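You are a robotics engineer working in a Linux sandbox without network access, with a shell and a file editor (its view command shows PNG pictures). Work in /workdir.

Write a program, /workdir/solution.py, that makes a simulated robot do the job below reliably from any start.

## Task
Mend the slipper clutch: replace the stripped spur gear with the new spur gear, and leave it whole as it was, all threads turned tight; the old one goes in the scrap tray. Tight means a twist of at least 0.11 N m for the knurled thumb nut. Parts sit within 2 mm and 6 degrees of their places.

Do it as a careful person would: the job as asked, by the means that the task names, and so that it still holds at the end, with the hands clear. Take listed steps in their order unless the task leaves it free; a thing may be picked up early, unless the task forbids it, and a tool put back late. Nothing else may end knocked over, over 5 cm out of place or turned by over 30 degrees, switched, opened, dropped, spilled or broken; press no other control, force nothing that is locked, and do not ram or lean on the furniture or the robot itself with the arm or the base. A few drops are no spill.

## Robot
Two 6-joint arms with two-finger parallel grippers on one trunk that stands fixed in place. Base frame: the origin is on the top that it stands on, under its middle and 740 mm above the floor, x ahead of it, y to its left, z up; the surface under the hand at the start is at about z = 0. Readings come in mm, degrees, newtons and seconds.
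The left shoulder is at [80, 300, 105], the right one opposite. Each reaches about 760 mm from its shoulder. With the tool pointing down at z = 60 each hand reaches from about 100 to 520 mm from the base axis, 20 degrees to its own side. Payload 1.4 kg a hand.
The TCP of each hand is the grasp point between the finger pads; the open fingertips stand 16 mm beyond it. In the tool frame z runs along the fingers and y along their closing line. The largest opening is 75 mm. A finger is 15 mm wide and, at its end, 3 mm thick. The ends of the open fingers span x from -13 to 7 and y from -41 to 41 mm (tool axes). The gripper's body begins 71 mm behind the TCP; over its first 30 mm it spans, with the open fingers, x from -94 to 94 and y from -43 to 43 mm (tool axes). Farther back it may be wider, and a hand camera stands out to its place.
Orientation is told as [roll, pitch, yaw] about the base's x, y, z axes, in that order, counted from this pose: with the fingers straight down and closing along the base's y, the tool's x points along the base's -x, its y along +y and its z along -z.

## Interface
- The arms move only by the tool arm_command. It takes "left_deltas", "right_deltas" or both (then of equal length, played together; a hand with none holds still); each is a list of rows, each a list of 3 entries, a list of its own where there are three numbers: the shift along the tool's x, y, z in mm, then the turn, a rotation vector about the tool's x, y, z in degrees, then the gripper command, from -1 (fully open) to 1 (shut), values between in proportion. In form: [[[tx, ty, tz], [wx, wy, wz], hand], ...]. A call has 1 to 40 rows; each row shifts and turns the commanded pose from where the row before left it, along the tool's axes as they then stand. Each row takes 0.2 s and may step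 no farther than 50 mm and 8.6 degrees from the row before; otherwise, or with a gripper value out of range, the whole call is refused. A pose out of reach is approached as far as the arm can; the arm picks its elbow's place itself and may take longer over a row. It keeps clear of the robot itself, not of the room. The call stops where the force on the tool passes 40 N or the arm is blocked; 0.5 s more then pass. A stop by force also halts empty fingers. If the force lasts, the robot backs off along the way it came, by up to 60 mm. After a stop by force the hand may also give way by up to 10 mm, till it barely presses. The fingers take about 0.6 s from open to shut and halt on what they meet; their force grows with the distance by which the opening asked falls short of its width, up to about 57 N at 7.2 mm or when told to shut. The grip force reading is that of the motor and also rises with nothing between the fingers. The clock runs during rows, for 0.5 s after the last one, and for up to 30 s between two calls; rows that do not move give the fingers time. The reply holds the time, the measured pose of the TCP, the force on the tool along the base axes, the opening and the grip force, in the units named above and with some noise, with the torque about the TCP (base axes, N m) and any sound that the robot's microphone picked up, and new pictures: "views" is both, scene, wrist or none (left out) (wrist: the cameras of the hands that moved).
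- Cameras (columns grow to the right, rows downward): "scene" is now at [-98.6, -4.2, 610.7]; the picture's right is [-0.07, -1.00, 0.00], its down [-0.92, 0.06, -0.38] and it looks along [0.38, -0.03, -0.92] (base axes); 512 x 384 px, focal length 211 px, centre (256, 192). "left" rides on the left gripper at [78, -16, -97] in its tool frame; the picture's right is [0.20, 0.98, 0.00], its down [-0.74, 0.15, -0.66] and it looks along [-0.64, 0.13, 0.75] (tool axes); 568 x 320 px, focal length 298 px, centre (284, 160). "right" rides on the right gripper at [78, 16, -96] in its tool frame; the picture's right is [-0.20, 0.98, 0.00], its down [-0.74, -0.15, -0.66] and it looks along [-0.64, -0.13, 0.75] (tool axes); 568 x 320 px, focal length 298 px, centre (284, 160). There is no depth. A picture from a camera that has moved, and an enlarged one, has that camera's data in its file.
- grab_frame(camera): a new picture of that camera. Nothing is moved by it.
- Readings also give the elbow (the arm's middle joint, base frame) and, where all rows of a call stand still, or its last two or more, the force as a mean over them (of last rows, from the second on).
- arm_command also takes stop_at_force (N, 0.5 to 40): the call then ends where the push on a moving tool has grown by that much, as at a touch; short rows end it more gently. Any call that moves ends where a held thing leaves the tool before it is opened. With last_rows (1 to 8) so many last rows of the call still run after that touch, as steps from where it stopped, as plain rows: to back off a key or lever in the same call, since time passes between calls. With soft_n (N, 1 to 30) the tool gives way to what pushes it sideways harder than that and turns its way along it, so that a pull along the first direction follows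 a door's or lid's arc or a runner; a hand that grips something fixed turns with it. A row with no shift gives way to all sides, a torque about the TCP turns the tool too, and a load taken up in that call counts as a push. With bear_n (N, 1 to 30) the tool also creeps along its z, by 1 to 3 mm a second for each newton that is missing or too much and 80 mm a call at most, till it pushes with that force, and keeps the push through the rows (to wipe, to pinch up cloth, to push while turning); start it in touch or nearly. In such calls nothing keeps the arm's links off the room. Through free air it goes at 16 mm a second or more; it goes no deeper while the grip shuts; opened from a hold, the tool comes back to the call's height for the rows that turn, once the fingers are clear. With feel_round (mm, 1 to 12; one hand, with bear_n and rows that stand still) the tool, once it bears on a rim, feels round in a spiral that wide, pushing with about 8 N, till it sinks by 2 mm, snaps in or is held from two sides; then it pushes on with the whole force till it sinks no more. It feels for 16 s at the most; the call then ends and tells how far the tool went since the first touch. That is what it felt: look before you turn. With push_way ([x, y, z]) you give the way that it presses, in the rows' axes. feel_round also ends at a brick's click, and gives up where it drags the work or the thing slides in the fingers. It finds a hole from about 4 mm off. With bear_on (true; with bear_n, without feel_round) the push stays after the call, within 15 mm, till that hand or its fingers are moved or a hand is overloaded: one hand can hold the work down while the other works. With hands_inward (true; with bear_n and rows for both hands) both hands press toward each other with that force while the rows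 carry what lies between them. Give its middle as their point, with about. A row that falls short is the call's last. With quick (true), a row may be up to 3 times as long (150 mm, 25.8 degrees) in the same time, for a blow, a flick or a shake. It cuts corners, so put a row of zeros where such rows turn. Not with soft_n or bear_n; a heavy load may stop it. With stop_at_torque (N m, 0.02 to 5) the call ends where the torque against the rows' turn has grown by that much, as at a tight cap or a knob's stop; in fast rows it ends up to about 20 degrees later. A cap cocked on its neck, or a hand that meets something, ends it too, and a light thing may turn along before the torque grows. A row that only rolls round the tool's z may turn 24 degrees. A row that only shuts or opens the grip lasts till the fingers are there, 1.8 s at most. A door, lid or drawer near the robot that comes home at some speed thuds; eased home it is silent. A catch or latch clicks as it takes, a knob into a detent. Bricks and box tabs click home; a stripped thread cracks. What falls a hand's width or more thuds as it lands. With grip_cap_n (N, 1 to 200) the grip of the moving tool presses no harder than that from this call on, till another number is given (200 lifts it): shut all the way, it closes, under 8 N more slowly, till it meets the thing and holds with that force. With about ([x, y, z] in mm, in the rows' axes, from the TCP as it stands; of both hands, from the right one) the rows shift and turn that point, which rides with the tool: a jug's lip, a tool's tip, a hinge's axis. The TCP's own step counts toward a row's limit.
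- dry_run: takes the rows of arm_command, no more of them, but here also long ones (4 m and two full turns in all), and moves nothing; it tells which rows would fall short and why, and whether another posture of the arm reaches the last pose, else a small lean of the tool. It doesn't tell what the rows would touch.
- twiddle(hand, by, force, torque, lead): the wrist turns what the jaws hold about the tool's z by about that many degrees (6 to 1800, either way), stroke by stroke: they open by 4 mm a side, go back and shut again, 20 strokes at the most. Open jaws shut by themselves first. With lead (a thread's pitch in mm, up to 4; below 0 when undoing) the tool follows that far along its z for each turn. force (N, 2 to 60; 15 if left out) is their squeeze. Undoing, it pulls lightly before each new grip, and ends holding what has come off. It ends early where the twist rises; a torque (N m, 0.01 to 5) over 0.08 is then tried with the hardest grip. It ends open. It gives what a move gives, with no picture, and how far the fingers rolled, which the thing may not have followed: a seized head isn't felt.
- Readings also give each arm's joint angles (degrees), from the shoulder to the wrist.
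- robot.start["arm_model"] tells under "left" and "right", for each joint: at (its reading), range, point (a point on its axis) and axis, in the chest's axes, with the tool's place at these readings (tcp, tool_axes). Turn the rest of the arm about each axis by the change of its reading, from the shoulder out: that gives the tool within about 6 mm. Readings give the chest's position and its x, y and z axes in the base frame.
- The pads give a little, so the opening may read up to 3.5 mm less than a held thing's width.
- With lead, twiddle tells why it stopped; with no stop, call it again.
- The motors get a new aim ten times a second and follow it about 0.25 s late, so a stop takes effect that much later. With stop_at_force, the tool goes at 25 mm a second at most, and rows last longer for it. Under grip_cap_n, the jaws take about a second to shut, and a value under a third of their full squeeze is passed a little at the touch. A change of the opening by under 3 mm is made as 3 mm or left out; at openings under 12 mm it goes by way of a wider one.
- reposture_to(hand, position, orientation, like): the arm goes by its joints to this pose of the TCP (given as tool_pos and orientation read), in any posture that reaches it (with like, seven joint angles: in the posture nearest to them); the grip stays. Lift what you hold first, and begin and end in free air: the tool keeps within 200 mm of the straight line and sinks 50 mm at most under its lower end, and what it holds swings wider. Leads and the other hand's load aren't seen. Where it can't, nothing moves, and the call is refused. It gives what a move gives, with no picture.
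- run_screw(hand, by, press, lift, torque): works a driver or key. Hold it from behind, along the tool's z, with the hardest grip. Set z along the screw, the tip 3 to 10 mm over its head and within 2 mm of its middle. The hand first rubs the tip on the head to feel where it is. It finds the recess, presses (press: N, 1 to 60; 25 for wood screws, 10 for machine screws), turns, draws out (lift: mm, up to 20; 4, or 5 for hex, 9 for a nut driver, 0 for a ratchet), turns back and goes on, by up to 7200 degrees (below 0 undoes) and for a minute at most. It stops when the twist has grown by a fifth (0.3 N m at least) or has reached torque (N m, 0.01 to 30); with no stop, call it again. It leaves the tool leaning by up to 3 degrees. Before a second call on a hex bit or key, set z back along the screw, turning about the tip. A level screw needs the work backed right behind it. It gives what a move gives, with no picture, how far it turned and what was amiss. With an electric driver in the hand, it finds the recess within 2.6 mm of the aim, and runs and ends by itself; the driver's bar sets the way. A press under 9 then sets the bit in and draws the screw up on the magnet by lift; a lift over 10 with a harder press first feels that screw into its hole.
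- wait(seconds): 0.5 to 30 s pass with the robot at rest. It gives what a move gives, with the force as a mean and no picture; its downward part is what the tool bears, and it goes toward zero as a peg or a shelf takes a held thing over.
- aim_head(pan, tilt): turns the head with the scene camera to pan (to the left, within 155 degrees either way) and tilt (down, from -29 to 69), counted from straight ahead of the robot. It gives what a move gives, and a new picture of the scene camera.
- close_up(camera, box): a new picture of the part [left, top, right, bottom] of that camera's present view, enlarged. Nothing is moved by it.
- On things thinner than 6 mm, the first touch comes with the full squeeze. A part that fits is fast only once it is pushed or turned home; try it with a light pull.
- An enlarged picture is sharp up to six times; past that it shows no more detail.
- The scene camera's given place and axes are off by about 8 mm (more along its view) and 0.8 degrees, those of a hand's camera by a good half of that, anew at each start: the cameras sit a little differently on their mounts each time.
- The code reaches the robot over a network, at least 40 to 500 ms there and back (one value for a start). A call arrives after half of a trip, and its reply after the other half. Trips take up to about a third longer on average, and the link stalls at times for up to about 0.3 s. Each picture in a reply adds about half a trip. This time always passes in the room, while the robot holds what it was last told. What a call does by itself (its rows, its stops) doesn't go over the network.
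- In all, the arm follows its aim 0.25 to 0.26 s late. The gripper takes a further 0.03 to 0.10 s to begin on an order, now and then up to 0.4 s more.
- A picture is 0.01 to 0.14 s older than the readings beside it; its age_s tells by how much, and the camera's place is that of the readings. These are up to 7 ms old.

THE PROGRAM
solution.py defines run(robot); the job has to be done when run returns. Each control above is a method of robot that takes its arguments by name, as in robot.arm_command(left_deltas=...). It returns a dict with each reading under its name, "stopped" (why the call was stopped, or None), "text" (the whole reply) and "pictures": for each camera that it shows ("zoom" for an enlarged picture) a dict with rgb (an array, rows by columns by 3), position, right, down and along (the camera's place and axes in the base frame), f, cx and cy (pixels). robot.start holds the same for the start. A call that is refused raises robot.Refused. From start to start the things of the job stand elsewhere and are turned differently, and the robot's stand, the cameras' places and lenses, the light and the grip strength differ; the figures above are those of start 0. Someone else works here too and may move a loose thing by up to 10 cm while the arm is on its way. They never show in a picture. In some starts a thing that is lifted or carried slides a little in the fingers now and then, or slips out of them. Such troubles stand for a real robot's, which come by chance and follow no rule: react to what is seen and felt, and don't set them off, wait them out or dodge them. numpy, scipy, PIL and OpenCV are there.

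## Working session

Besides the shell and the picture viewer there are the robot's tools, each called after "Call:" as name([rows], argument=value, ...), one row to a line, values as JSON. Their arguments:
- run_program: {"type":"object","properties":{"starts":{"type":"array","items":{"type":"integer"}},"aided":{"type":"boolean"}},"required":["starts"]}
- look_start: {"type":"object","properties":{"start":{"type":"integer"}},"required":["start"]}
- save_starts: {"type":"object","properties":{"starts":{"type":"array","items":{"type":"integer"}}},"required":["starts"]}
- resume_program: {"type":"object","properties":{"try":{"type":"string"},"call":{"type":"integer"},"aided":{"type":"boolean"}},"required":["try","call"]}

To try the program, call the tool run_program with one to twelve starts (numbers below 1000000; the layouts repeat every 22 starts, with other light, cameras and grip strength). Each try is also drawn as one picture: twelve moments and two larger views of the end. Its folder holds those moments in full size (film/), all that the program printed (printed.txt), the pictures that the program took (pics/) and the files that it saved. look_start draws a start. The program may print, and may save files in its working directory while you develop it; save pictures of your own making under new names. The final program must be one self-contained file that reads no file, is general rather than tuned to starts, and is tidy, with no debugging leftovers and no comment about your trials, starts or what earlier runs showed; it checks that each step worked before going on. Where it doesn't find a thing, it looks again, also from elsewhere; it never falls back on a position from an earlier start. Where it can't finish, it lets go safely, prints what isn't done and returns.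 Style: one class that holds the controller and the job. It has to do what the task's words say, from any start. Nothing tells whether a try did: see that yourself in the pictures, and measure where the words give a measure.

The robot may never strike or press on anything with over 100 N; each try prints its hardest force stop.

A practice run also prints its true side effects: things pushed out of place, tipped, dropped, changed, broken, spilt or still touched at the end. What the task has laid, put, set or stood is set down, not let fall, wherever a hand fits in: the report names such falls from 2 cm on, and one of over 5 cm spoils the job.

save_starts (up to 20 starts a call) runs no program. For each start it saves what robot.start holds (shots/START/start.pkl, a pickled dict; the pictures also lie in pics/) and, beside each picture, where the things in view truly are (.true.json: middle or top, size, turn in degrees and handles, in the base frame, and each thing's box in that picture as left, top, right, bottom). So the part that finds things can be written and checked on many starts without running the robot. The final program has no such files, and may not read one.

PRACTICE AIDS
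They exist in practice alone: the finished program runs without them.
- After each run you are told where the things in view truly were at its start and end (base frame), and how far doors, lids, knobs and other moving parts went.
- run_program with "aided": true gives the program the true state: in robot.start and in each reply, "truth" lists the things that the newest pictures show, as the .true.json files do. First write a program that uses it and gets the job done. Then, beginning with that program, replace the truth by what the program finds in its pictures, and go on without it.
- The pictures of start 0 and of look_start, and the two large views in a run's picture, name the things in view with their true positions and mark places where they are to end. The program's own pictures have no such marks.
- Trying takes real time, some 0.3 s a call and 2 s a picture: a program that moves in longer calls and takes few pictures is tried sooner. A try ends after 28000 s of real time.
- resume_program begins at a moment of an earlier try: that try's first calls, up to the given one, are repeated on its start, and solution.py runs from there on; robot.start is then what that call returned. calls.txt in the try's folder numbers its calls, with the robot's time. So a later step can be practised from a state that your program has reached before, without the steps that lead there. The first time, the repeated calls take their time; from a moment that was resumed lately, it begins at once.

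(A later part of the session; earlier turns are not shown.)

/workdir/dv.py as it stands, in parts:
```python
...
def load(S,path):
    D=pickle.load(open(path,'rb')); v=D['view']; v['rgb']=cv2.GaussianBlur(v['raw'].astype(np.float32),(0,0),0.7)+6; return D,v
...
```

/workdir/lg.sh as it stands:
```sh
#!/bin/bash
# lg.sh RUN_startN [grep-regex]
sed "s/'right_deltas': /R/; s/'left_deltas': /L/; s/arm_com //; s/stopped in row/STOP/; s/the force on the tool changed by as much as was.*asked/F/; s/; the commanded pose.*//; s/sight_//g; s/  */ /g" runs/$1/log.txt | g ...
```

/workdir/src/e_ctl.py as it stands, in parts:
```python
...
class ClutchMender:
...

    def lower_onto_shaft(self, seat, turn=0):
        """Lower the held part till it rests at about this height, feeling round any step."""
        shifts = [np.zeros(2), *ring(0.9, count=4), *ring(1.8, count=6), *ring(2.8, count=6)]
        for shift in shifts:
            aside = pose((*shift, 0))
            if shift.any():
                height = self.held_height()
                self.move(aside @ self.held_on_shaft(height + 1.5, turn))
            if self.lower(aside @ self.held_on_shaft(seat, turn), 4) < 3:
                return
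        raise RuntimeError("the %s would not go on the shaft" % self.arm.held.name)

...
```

View /workdir/tmp/a.png

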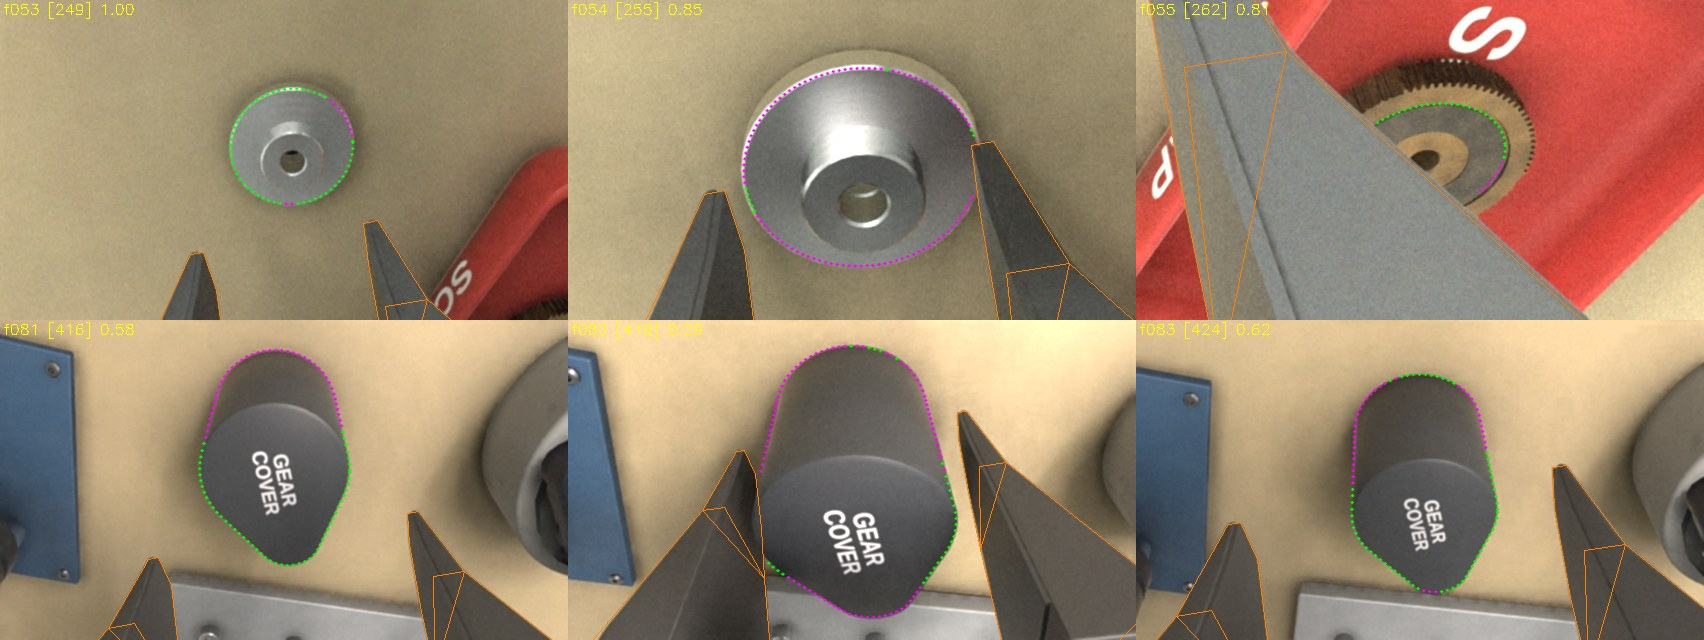

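```bash
cd /workdir && for s in 3 4 10 11 19; do echo == $s; W=150 ./lg.sh 024_start$s '<<< lower_onto|<<< on_shaft|snap|<<< tighten' | cut -d' ' -f2- | tr '\n' ';' | sed 's/<<< //g; s/lower_onto_shaft/L/g'; echo; done;  W=150 ./lg.sh 024_start3 | grep -B8 -A22 '>>> tighten' | tail -32
```

```text
== 3
499s] L [ -1.88 0.02 71.62 0.31 0.12 -52.69];539s] L [ 0.3 0.48 80.05 -0.13 0.04 25.71];572s] L [ 0.15 0.35 89.95 -0.06 0.04 -0.11];601s] L [ -1.13 -0.15 110.32 -0.14 0.01 -160.98];828s] tighten True;830s] on_shaft [ -0.05 -0.11 105.92 0.12 -0.03 -0. ];853s] >>> snap_on gear cover;867s] f087 held<snap_on share 0.68 moved [-0.14 0.04 -0.01 -0.26 -0.23 -0.26] at [-1.2 -0.1 29.5 0. ];867s] f088 held<snap_on share 0.70 moved [-0.24 0.08 -0.02 -0.44 -0.48 -0.54] at [-1.2 -0.1 29.5 0.3];871s] f090 held<snap_on share 0.99 moved [ 0.15 -0.09 -0.01 -0.02 0.07 -0.5 ] at [-1.3 -0.1 29.5 0.5];871s] f091 held<snap_on share 0.99 moved [ 0.18 -0.09 -0.07 -0.11 0.01 -0.64] at [-1.3 -0.1 29.6 0.7];880s] L [-1.49 0.11 63.72 0.08 0.04 0.18];887s] {R12, 'bear_n': 30} [347.8, -162.9, 86.2] [2.0, 1.8, -46.2] F [2.8, -2.6, 29.5] T [-0.59, 0.29, 0.05] w 52.9 36.2 ['heard: snap'];890s] f093 on_shaft<snap_on share 0.97 moved [-0.53 0.4 -0.36 0.13 -0.52 0.26] at [ 343.4 -166.5 62.4 -45.2];890s] on_shaft [-0.4 0.47 62.38 0.13 -0.52 0.26];
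== 4
536s] L [ -0.75 0.62 70.96 0.11 0.07 -52.16];570s] L [-0.53 0.21 81.04 0.49 0.01 0.91];598s] L [-0.9 0.93 90.41 0.54 -0.16 1.76];630s] L [ -1.59 0.11 109.83 -0.14 1.34 -158.35];640s] L [ -2.2 -1.06 109.88 -0.09 0.4 1.74];870s] tighten True;872s] on_shaft [ -0.15 -0.16 105.74 0.31 0.35 0. ];890s] >>> snap_on gear cover;901s] f098 held<snap_on share 0.69 moved [-0.23 0.01 0.07 -0.2 -0.22 -0.26] at [-0.3 0. 29.1 -0.3];901s] f099 held<snap_on share 0.68 moved [-0.47 0.12 0.15 -0.52 -0.62 -0.78] at [-0.3 0. 29.1 0.2];904s] f101 held<snap_on share 0.93 moved [-0.02 0.02 0.06 -0.09 -0.12 -0.13] at [-0.3 0. 29.1 -0.2];904s] f102 held<snap_on share 0.92 moved [-0.03 0.03 0.06 -0.14 -0.16 -0.19] at [-0.3 0. 29.1 -0.1];913s] L [-1.22 -0.47 63.28 0.3 0.17 0.09];916s] {R12, 'bear_n': 20} [278.6, -96.4, 90.1] [-0.3, 1.6, -43.9] F [3.0, -1.9, 20.2] T [-0.37, 0.05, 0.12] w 52.7 40.3 ['heard: snap'];918s] f104 on_shaft<snap_on share 0.98 moved [-0.68 -0.05 -0.3 0.07 -0.64 -0.1 ] at [286.8 -94.2 62.4 -45.6];918s] on_shaft [-0.58 0.02 62.43 0.07 -0.64 -0.1 ];
== 10
453s] L [-0.27 -0.35 72.03 -0.09 -0.04 -3.9 ];485s] L [-0.96 0.57 81.05 0.1 0.24 0.56];514s] L [ 0.87 -0.79 93.29 -0.27 0.11 0.52];542s] L [ -0.01 -0.57 110.65 -0.11 0.32 -159.44];764s] tighten True;766s] on_shaft [ 0.04 -0.03 105.53 -0.09 0.11 0. ];787s] >>> snap_on gear cover;798s] f082 held<snap_on share 0.72 moved [-0.2 0.01 0.17 -0.07 -0.11 -0.33] at [ 0.9 0.3 28.9 0.5];798s] f083 held<snap_on share 0.72 moved [-0.34 0.04 0.31 -0.15 -0.16 -0.45] at [ 1.1 0.3 28.7 0.6];800s] f085 held<snap_on share 0.97 moved [ 0.15 -0.01 0.03 0.03 0.4 0.04] at [ 1. 0.3 28.8 0.4];800s] f086 held<snap_on share 0.97 moved [ 0.13 -0.02 0.09 0.09 0.51 0.09] at [ 1.1 0.3 28.7 0.4];808s] L [-1.31 -0.51 64.97 0.1 -0.03 0. ];811s] {R12, 'bear_n':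 20} [349.2, -160.7, 89.0] [2.1, -1.8, -40.2] F [0.5, -2.5, 19.3] T [-0.25, 0.01, 0.0] w 52.6 36.4 ['heard: snap'];813s] f088 on_shaft<snap_on share 0.94 moved [-0.58 0.19 -0.31 0.11 -0.51 0.16] at [ 341.4 -164.2 62.4 -46.4];813s] on_shaft [-0.33 0.21 62.44 0.11 -0.51 0.16];
== 11
472s] L [-0.08 0.52 71.15 0.06 0.04 50.96];532s] L [ 0.42 0.24 81.44 -0.02 -0.13 54.35];572s] L [-0.31 -1.27 94.1 -0.02 0.03 0.06];603s] L [ 0.65 -0.17 110.86 0.17 0.41 -160.52];825s] tighten True;827s] on_shaft [ 0.06 -0.18 105.81 -0.23 0.09 -0. ];848s] >>> snap_on gear cover;859s] f092 held<snap_on share 0.58 moved [-0.19 -0.05 0.13 0.09 -0.2 0.2 ] at [ 0. 0.3 28.8 0.2];859s] f093 held<snap_on share 0.58 moved [-0.35 -0.12 0.23 0.28 -0.37 0.49] at [ 0.1 0.2 28.8 -0.1];861s] f095 held<snap_on share 0.84 moved [-0. -0.05 0.04 0.18 -0.06 0.28] at [-0. 0.3 28.8 -0.1];861s] f096 held<snap_on share 0.84 moved [-0.03 -0.07 0.04 0.27 -0.15 0.46] at [-0. 0.3 28.8 -0.2];869s] L [-0.24 -0.41 63.54 0.11 -0.13 0.17];875s] {L12, 'bear_n': 30} [178.8, -13.1, 89.6] [4.2, 0.0, -135.9] F [-3.8, -3.9, 29.6] T [0.49, 0.4, 0.02] w 52.6 34.0 ['heard: snap'];877s] f098 on_shaft<snap_on share 0.87 moved [-0.56 0.32 0.43 -0.36 -0.78 -0.21] at [ 176.7 2.7 63.2 -134.3];877s] on_shaft [-0.1 0.13 63.15 -0.36 -0.78 -0.21];
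== 19
531s] L [ -0.32 0.49 71.42 0.07 0.05 -45.08];571s] L [ 0.11 -0.12 80.81 0.08 -0.04 0.4 ];603s] L [ 0.64 -0.09 92.05 0.13 0.19 0.45];679s] L [ 0.65 0.61 110.84 -0.58 -0.1 167.98];940s] tighten True;942s] on_shaft [ -0.06 -0.08 105.75 0.04 0.13 -0. ];
[348 772s] {R6, 'grip_cap_n': 40} [349.2, -164.5, 125.7] [-1.4, -1.0, 123.7] F [2.2, 0.7, 2.0] T [-0.02, 0.07, 0.0] w 18.6 36.3 
[349 780s] {R30, 'stop_at_torque': 0.12} [351.6, -164.3, 126.9] [1.2, 2.0, -76.0] F [1.9, 2.1, -0.5] T [-0.03, 0.0, 0.04] w 18.6 36.5 
[350 782s] {R4} [351.4, -165.2, 126.8] [1.3, 1.4, -76.1] F [-0.9, -0.5, -0.3] T [0.03, 0.01, 0.02] w 29.6 0.0 
[351 788s] {R25} [350.0, -164.5, 126.3] [-1.3, -1.3, 123.5] F [3.3, 1.5, 1.0] T [-0.03, 0.01, -0.04] w 29.6 0.1 
[352 789s] {R1} [348.3, -165.3, 125.3] [-1.4, -1.1, 123.5] F [2.4, 0.9, 1.7] T [-0.01, 0.03, 0.03] w 29.6 0.0 
[353 790s] {R1} [348.8, -164.6, 125.0] [-1.4, -1.1, 123.6] F [-1.3, -1.0, -1.7] T [0.02, -0.01, 0.02] w 29.6 0.1 
[354 792s] {R6, 'grip_cap_n': 40} [349.3, -164.8, 125.0] [-1.4, -1.1, 123.5] F [0.7, -0.3, 1.2] T [0.04, -0.02, 0.02] w 18.8 36.1 
[355 799s] {R29, 'stop_at_torque': 0.12} [350.7, -163.6, 125.7] [1.4, 1.5, -61.2] F [-1.5, -0.6, -0.3] T [0.1, 0.07, -0.02] w 18.8 36.2 STOP 24 (right
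[355 799s] >>> tighten
[356 801s] {R4} [350.8, -164.4, 126.0] [1.4, 1.5, -60.9] F [-1.2, 0.4, -0.8] T [-0.01, -0.03, -0.03] w 29.8 0.0 
[357 807s] {R25} [350.6, -164.7, 124.5] [0.2, -1.6, 63.6] F [2.8, 0.8, 0.7] T [0.03, 0.0, -0.02] w 29.8 0.0 
[358 808s] {R1} [349.9, -164.2, 123.9] [0.3, -1.5, 63.8] F [2.7, 0.5, 0.6] T [0.0, -0.02, 0.0] w 29.8 0.1 
[359 810s] {R6, 'grip_cap_n': 200} [348.4, -163.9, 124.0] [0.3, -1.7, 63.6] F [2.1, 1.6, 0.8] T [0.05, 0.04, -0.01] w 18.7 52.2 
[360 812s] {R6} [348.7, -165.1, 124.1] [0.4, -1.5, 59.8] F [-1.0, -0.5, -0.8] T [-0.07, 0.16, 0.09] w 18.7 52.5 
[361 814s] {R6} [348.9, -165.2, 124.0] [0.6, -1.5, 54.8] F [0.2, 0.5, 0.0] T [-0.08, -0.03, 0.16] w 18.7 52.4 
[362 816s] {R6} [348.9, -165.2, 124.0] [0.7, -1.5, 50.1] F [-0.7, -0.6, -0.1] T [0.0, 0.05, 0.13] w 18.7 51.6 
[363 818s] {R6} [348.9, -165.1, 123.9] [0.9, -1.6, 45.1] F [2.1, 1.7, 1.5] T [-0.02, 0.13, 0.2] w 18.6 51.9 
[364 820s] {R6} [349.0, -165.1, 123.9] [1.0, -1.6, 40.1] F [1.9, 2.5, 2.5] T [0.03, 0.11, 0.18] w 18.6 52.0 
[365 822s] {R6} [349.3, -164.2, 124.0] [1.2, -1.5, 35.1] F [-0.7, -2.0, -0.2] T [0.11, -0.08, 0.15] w 18.5 52.2 
[366 824s] {R6} [349.6, -164.4, 124.1] [1.4, -1.1, 30.4] F [-2.3, -1.3, 1.0] T [0.11, 0.06, 0.2] w 18.5 51.9 
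[367 826s] {R6} [349.6, -164.3, 124.1] [1.3, -1.3, 25.6] F [-1.5, -0.6, 0.1] T [0.04, 0.11, 0.25] w 18.5 52.2 
[368 828s] {R6} [349.8, -164.6, 124.2] [1.7, -1.2, 20.8] F [0.6, 0.7, -0.8] T [0.01, -0.14, 0.29] w 18.5 51.8 
[368 828s] <<< tighten True
[369 830s] {R4} [350.2, -165.1, 123.9] [1.3, -1.3, 18.9] F [-1.0, -0.4, -0.1] T [0.01, 0.01, 0.01] w 34.6 0.0 
[370 830s] f077 clutch share 0.74 moved [-0.25 -0.15 0.37 0. 0.07 0.02] at [ 341.7 -167.3 0.4 -45.4]
[370 830s] >>> on_shaft thumb nut
[371 830s] f078 on_shaft<screw_on share 0.91 moved [ 0.11 -0.17 0.12 0.12 -0.03 -0. ] at [ 342.2 -167.5 105.9 -45.4]
[371 830s] <<< on_shaft [ -0.05 -0.11 105.92 0.12 -0.03 -0. ]
[372 833s] {R4} [350.1, -165.0, 123.9] [1.3, -1.3, 19.0] F [0.0, -1.0, -0.7] T [0.03, -0.01, 0.03] w 31.4 0.0 
[373 834s] {R2} [349.0, -165.8, 137.3] [1.3, -1.3, 19.4] F [-3.0, -0.5, -3.0] T [0.01, -0.04, 0.0] w 31.4 0.0 
[373 834s] CHECKPOINT cover
```

```bash
cd /workdir && W=200 ./lg.sh 024_start11 | grep -A22 '>>> scrap' | head -24; W=170 ./lg.sh 024_start5 | grep -E 'F \[(-?[0-9.]+, )*-?([6-9]|[1-9][0-9])\.' | head; W=100 ./lg.sh 024_start5 | grep -n 'handle\|work_with' | head -20 | cut -c1-60 | tr '\n' ';'
```

```text
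[204 424s] >>> scrap stripped gear
[205 424s] dry_run {R18} ["right hand would fall short: row 17, 18 (row 17: the arm would meet the robot's body; short by 11.0 mm and 0.0 degrees; no clear posture reaches the last pose from here; it 
[206 424s] dry_run {R19} ['every row is in reach']
[207 430s] {R20} [22.2, -138.2, 93.5] [0.3, 3.7, 78.6] F [-0.1, 0.4, 0.3] T [-0.01, -0.03, -0.04] w 42.1 33.7 
[208 430s] f046 home_in share 0.99 moved [-13.15 -11.7 -0.34 -0.04 0.02 1.75] at [ 11.7 -151.1 -0.3 47. ]
[209 430s] f047 held<scrap share 0.65 moved [ 0.12 -0.01 0.12 0.62 -0.41 -0. ] at [ 0.8 -0.3 16.1 -159.1]
[209 430s] f048 held<scrap share 0.66 moved [ 1.02 0.05 1.29 0.75 -1.35 -0.01] at [ 1.8 0. 14.9 -159.1]
[210 432s] {R3} [20.2, -155.8, 34.8] [0.6, 3.3, 80.4] F [1.0, 1.7, 0.4] T [-0.04, -0.04, 0.01] w 42.1 33.9 ['the right forearm leant on something, up to 11 N']
[211 434s] {R6, 'stop_at_force': 5} [20.2, -156.5, 22.8] [0.6, 3.3, 80.4] F [0.7, -0.5, 1.5] T [0.0, -0.01, -0.01] w 42.1 34.2 STOP 6 (right hand): F
[212 436s] {R4} [20.2, -156.8, 23.1] [0.6, 3.4, 80.4] F [-0.4, -0.4, 0.9] T [0.02, 0.03, -0.02] w 56.9 0.0 
[213 437s] {R2} [20.7, -156.3, 45.8] [0.6, 3.4, 80.4] F [-0.7, 0.1, -1.3] T [0.04, 0.0, -0.02] w 56.9 0.1 
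[213 437s] CHECKPOINT gear
[213 437s] >>> handle left new gear
[213 437s] >>> work_with left
[214 443s] {R26} [199.8, -304.3, 157.9] [0.2, -12.0, -1.5] F [0.1, 0.4, 0.7] T [0.01, 0.02, -0.01] w 56.9 0.2 
[214 443s] <<< work_with (array([-0.36, 0.34, 0.72, 3.5 , -1.01, 1.29]), array([ 0.11, -1.31, -1.51, 0.03, 0.1 , -0.05]), array([ 172.81, 3.01, 0. , -0. , 0.01, -134.63]))
[214 443s] >>> pick_up new gear
[215 445s] {L4} [225.9, 300.9, 168.6] [1.4, -19.3, -2.1] F [0.2, 0.4, 0.3] T [-0.01, 0.02, 0.02] w 60.8 0.0 
[216 445s] dry_run {L12} ['every row is in reach']
[217 448s] {L11} [327.6, 237.3, 89.9] [0.9, -4.3, -14.8] F [-0.8, -0.1, 1.6] T [-0.04, 0.05, -0.02] w 60.8 0.1 
[218 448s] f049 home_in share 1.00 moved [-30.16 -28.71 -8.77 0.01 0.07 -0.77] at [280.5 212.4 15.3 -0.8]
[219 450s] {L2} [297.3, 208.5, 51.1] [0.9, -4.2, -22.9] F [2.7, -0.3, 0.2] T [-0.03, 0.02, 0.06] w 60.8 0.1 
[220 451s] {L2, 'stop_at_force': 5} [297.3, 207.9, 42.5] [0.9, -4.4, -23.1] F [2.1, -0.2, -0.4] T [0.0, 0.02, 0.03] w 60.8 0.0 
[58 108s] {L1} [189.2, 3.2, 126.8] [-0.1, -0.9, 30.0] F [-3.8, 2.4, -17.1] T [-0.21, -0.01, -0.01] w 18.6 50.6 
[64 126s] {L1} [189.1, 3.5, 127.5] [0.0, -1.0, 29.9] F [-4.0, 2.9, -16.6] T [-0.29, 0.01, -0.03] w 18.7 38.9 
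[71 146s] {L1} [188.6, 3.1, 128.1] [-0.1, -1.1, 30.2] F [-0.1, -2.6, -8.7] T [-0.02, 0.06, -0.01] w 18.6 39.2 
[78 165s] {L1} [189.0, 3.7, 128.3] [-0.3, -1.1, 30.1] F [-4.3, 2.3, -15.1] T [-0.08, -0.01, 0.02] w 18.9 39.4 
[87 186s] {L1} [189.9, 3.5, 128.8] [0.1, -1.2, 30.0] F [-3.7, 3.3, -10.4] T [-0.19, -0.09, 0.01] w 18.6 38.5 
[93 204s] {L1} [190.1, 3.5, 128.6] [0.2, -1.0, 30.1] F [-2.7, 1.8, -10.1] T [-0.08, 0.01, 0.0] w 18.7 39.0 
[102 225s] {L1} [189.4, 3.7, 129.8] [-0.2, -1.4, 30.1] F [-1.8, 1.8, -15.6] T [-0.12, 0.09, -0.02] w 18.6 38.6 
[108 244s] {L1} [189.6, 3.5, 130.7] [-0.3, -1.4, 30.0] F [-3.4, 3.4, -13.4] T [-0.25, -0.06, -0.02] w 18.6 39.2 
[116 264s] {L1} [189.5, 3.5, 130.0] [-0.3, -1.3, 30.4] F [-3.0, 1.6, -12.6] T [-0.18, 0.06, -0.02] w 18.7 39.1 
[123 282s] {L1} [189.6, 3.7, 130.9] [-0.1, -1.2, 30.2] F [-3.0, 3.0, -10.6] T [-0.18, -0.01, -0.03] w 18.6 38.9 
22:[12 23s] >>> handle left gear cover;23:[12 23s] >>> work_with left;26:[15 29s] f006 fingers<work_with share 1.00 moved [ 5.89 -;28:[17 33s] f007 fingers<work_with share 0.85 moved [-0.02 -;39:[27 45s] <<< work_with (array([ 0.64, -0.58, 1.28, -0.34,;65:[45 80s] >>> handle left thumb nut;66:[45 80s] >>> work_with left;67:[45 80s] <<< work_with (array([ 0.36, -0.03, 0.73, -0.28,;194:[142 319s] >>> handle left spring;195:[142 319s] >>> work_with left;196:[142 319s] <<< work_with (array([ 0.38, -0.07, 0.79, -0.;223:[161 347s] >>> handle left slipper plate;224:[161 347s] >>> work_with left;225:[161 347s] <<< work_with (array([ 0.29, -0.01, 0.74, -0.;251:[179 377s] >>> handle right stripped gear;252:[179 377s] >>> work_with right;256:[183 383s] f037 fingers<work_with share 1.00 moved [-10.;258:[185 387s] f038 fingers<work_with share 0.87 moved [ 0.0;269:[195 399s] <<< work_with (array([ 0.55, -0.77, 2.29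, 1.9;291:[212 417s] >>> work_with right;
```

View /workdir/runs/024_start5/film.png

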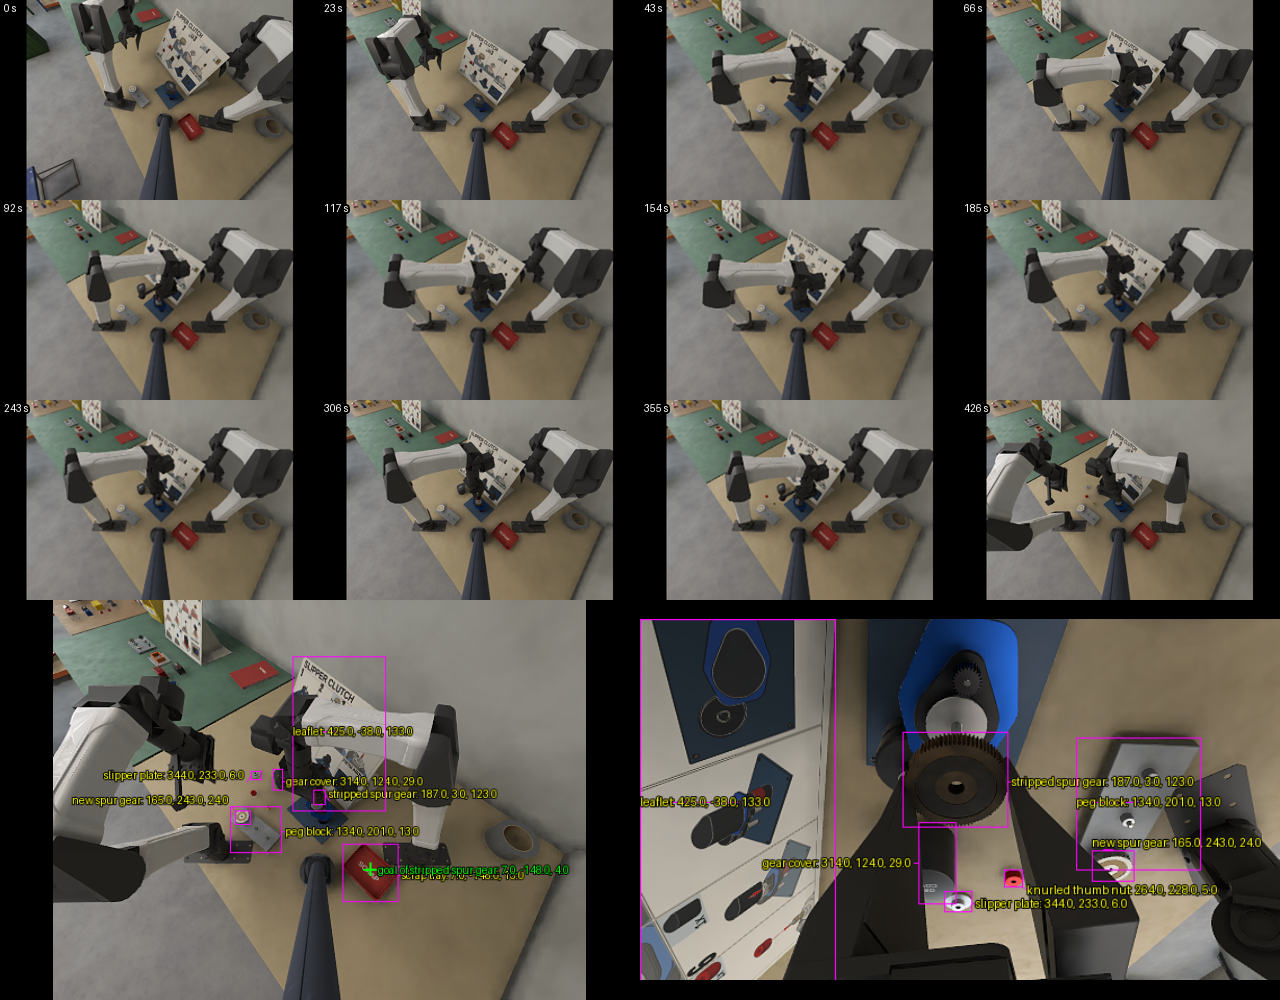

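```bash
cd /workdir && ls runs/024_start5/pics | head -8 | tr '\n' ' '; ls runs/024_start5/pics | wc -l; grep -c leant runs/024*/log.txt | tr '\n' ' '; grep -h leant runs/02[34]*/log.txt | sed 's/F \[.*\] w//' | cut -c1-200; cat > hist.py <<'E'
import sys,glob,json
d=sys.argv[1]; last={}
for f in sorted(glob.glob(d+'/pics/*.true.json')):
    t=json.load(open(f))
    for x in t['things']:
        if 'centre' in x and any(k in x['name'] for k in sys.argv[2:]):
            v=(x['centre'],x['yaw'],x['tilt'])
            if last.get(x['name'])!=v: print(f.split('/')[-1],t['time_s'],x['name'],v); last[x['name']]=v
E
python3 hist.py runs/024_start5 leaflet; python3 hist.py runs/024_start11 leaflet tray
```

```text
000_left.json 000_left.png 000_right.json 000_right.png 000_scene.json 000_scene.png 001_scene.json 001_scene.png 104
runs/024_start0/log.txt:0 runs/024_start1/log.txt:0 runs/024_start10/log.txt:0 runs/024_start11/log.txt:1 runs/024_start19/log.txt:0 runs/024_start3/log.txt:0 runs/024_start4/log.txt:0 runs/024_start5/log.txt:0 [210 432s] arm_com {'right_deltas': 3} [20.2, -155.8, 34.8] [0.6, 3.3, 80.4]  42.1 33.9  ['the right forearm leant on something, up to 11 N']
```

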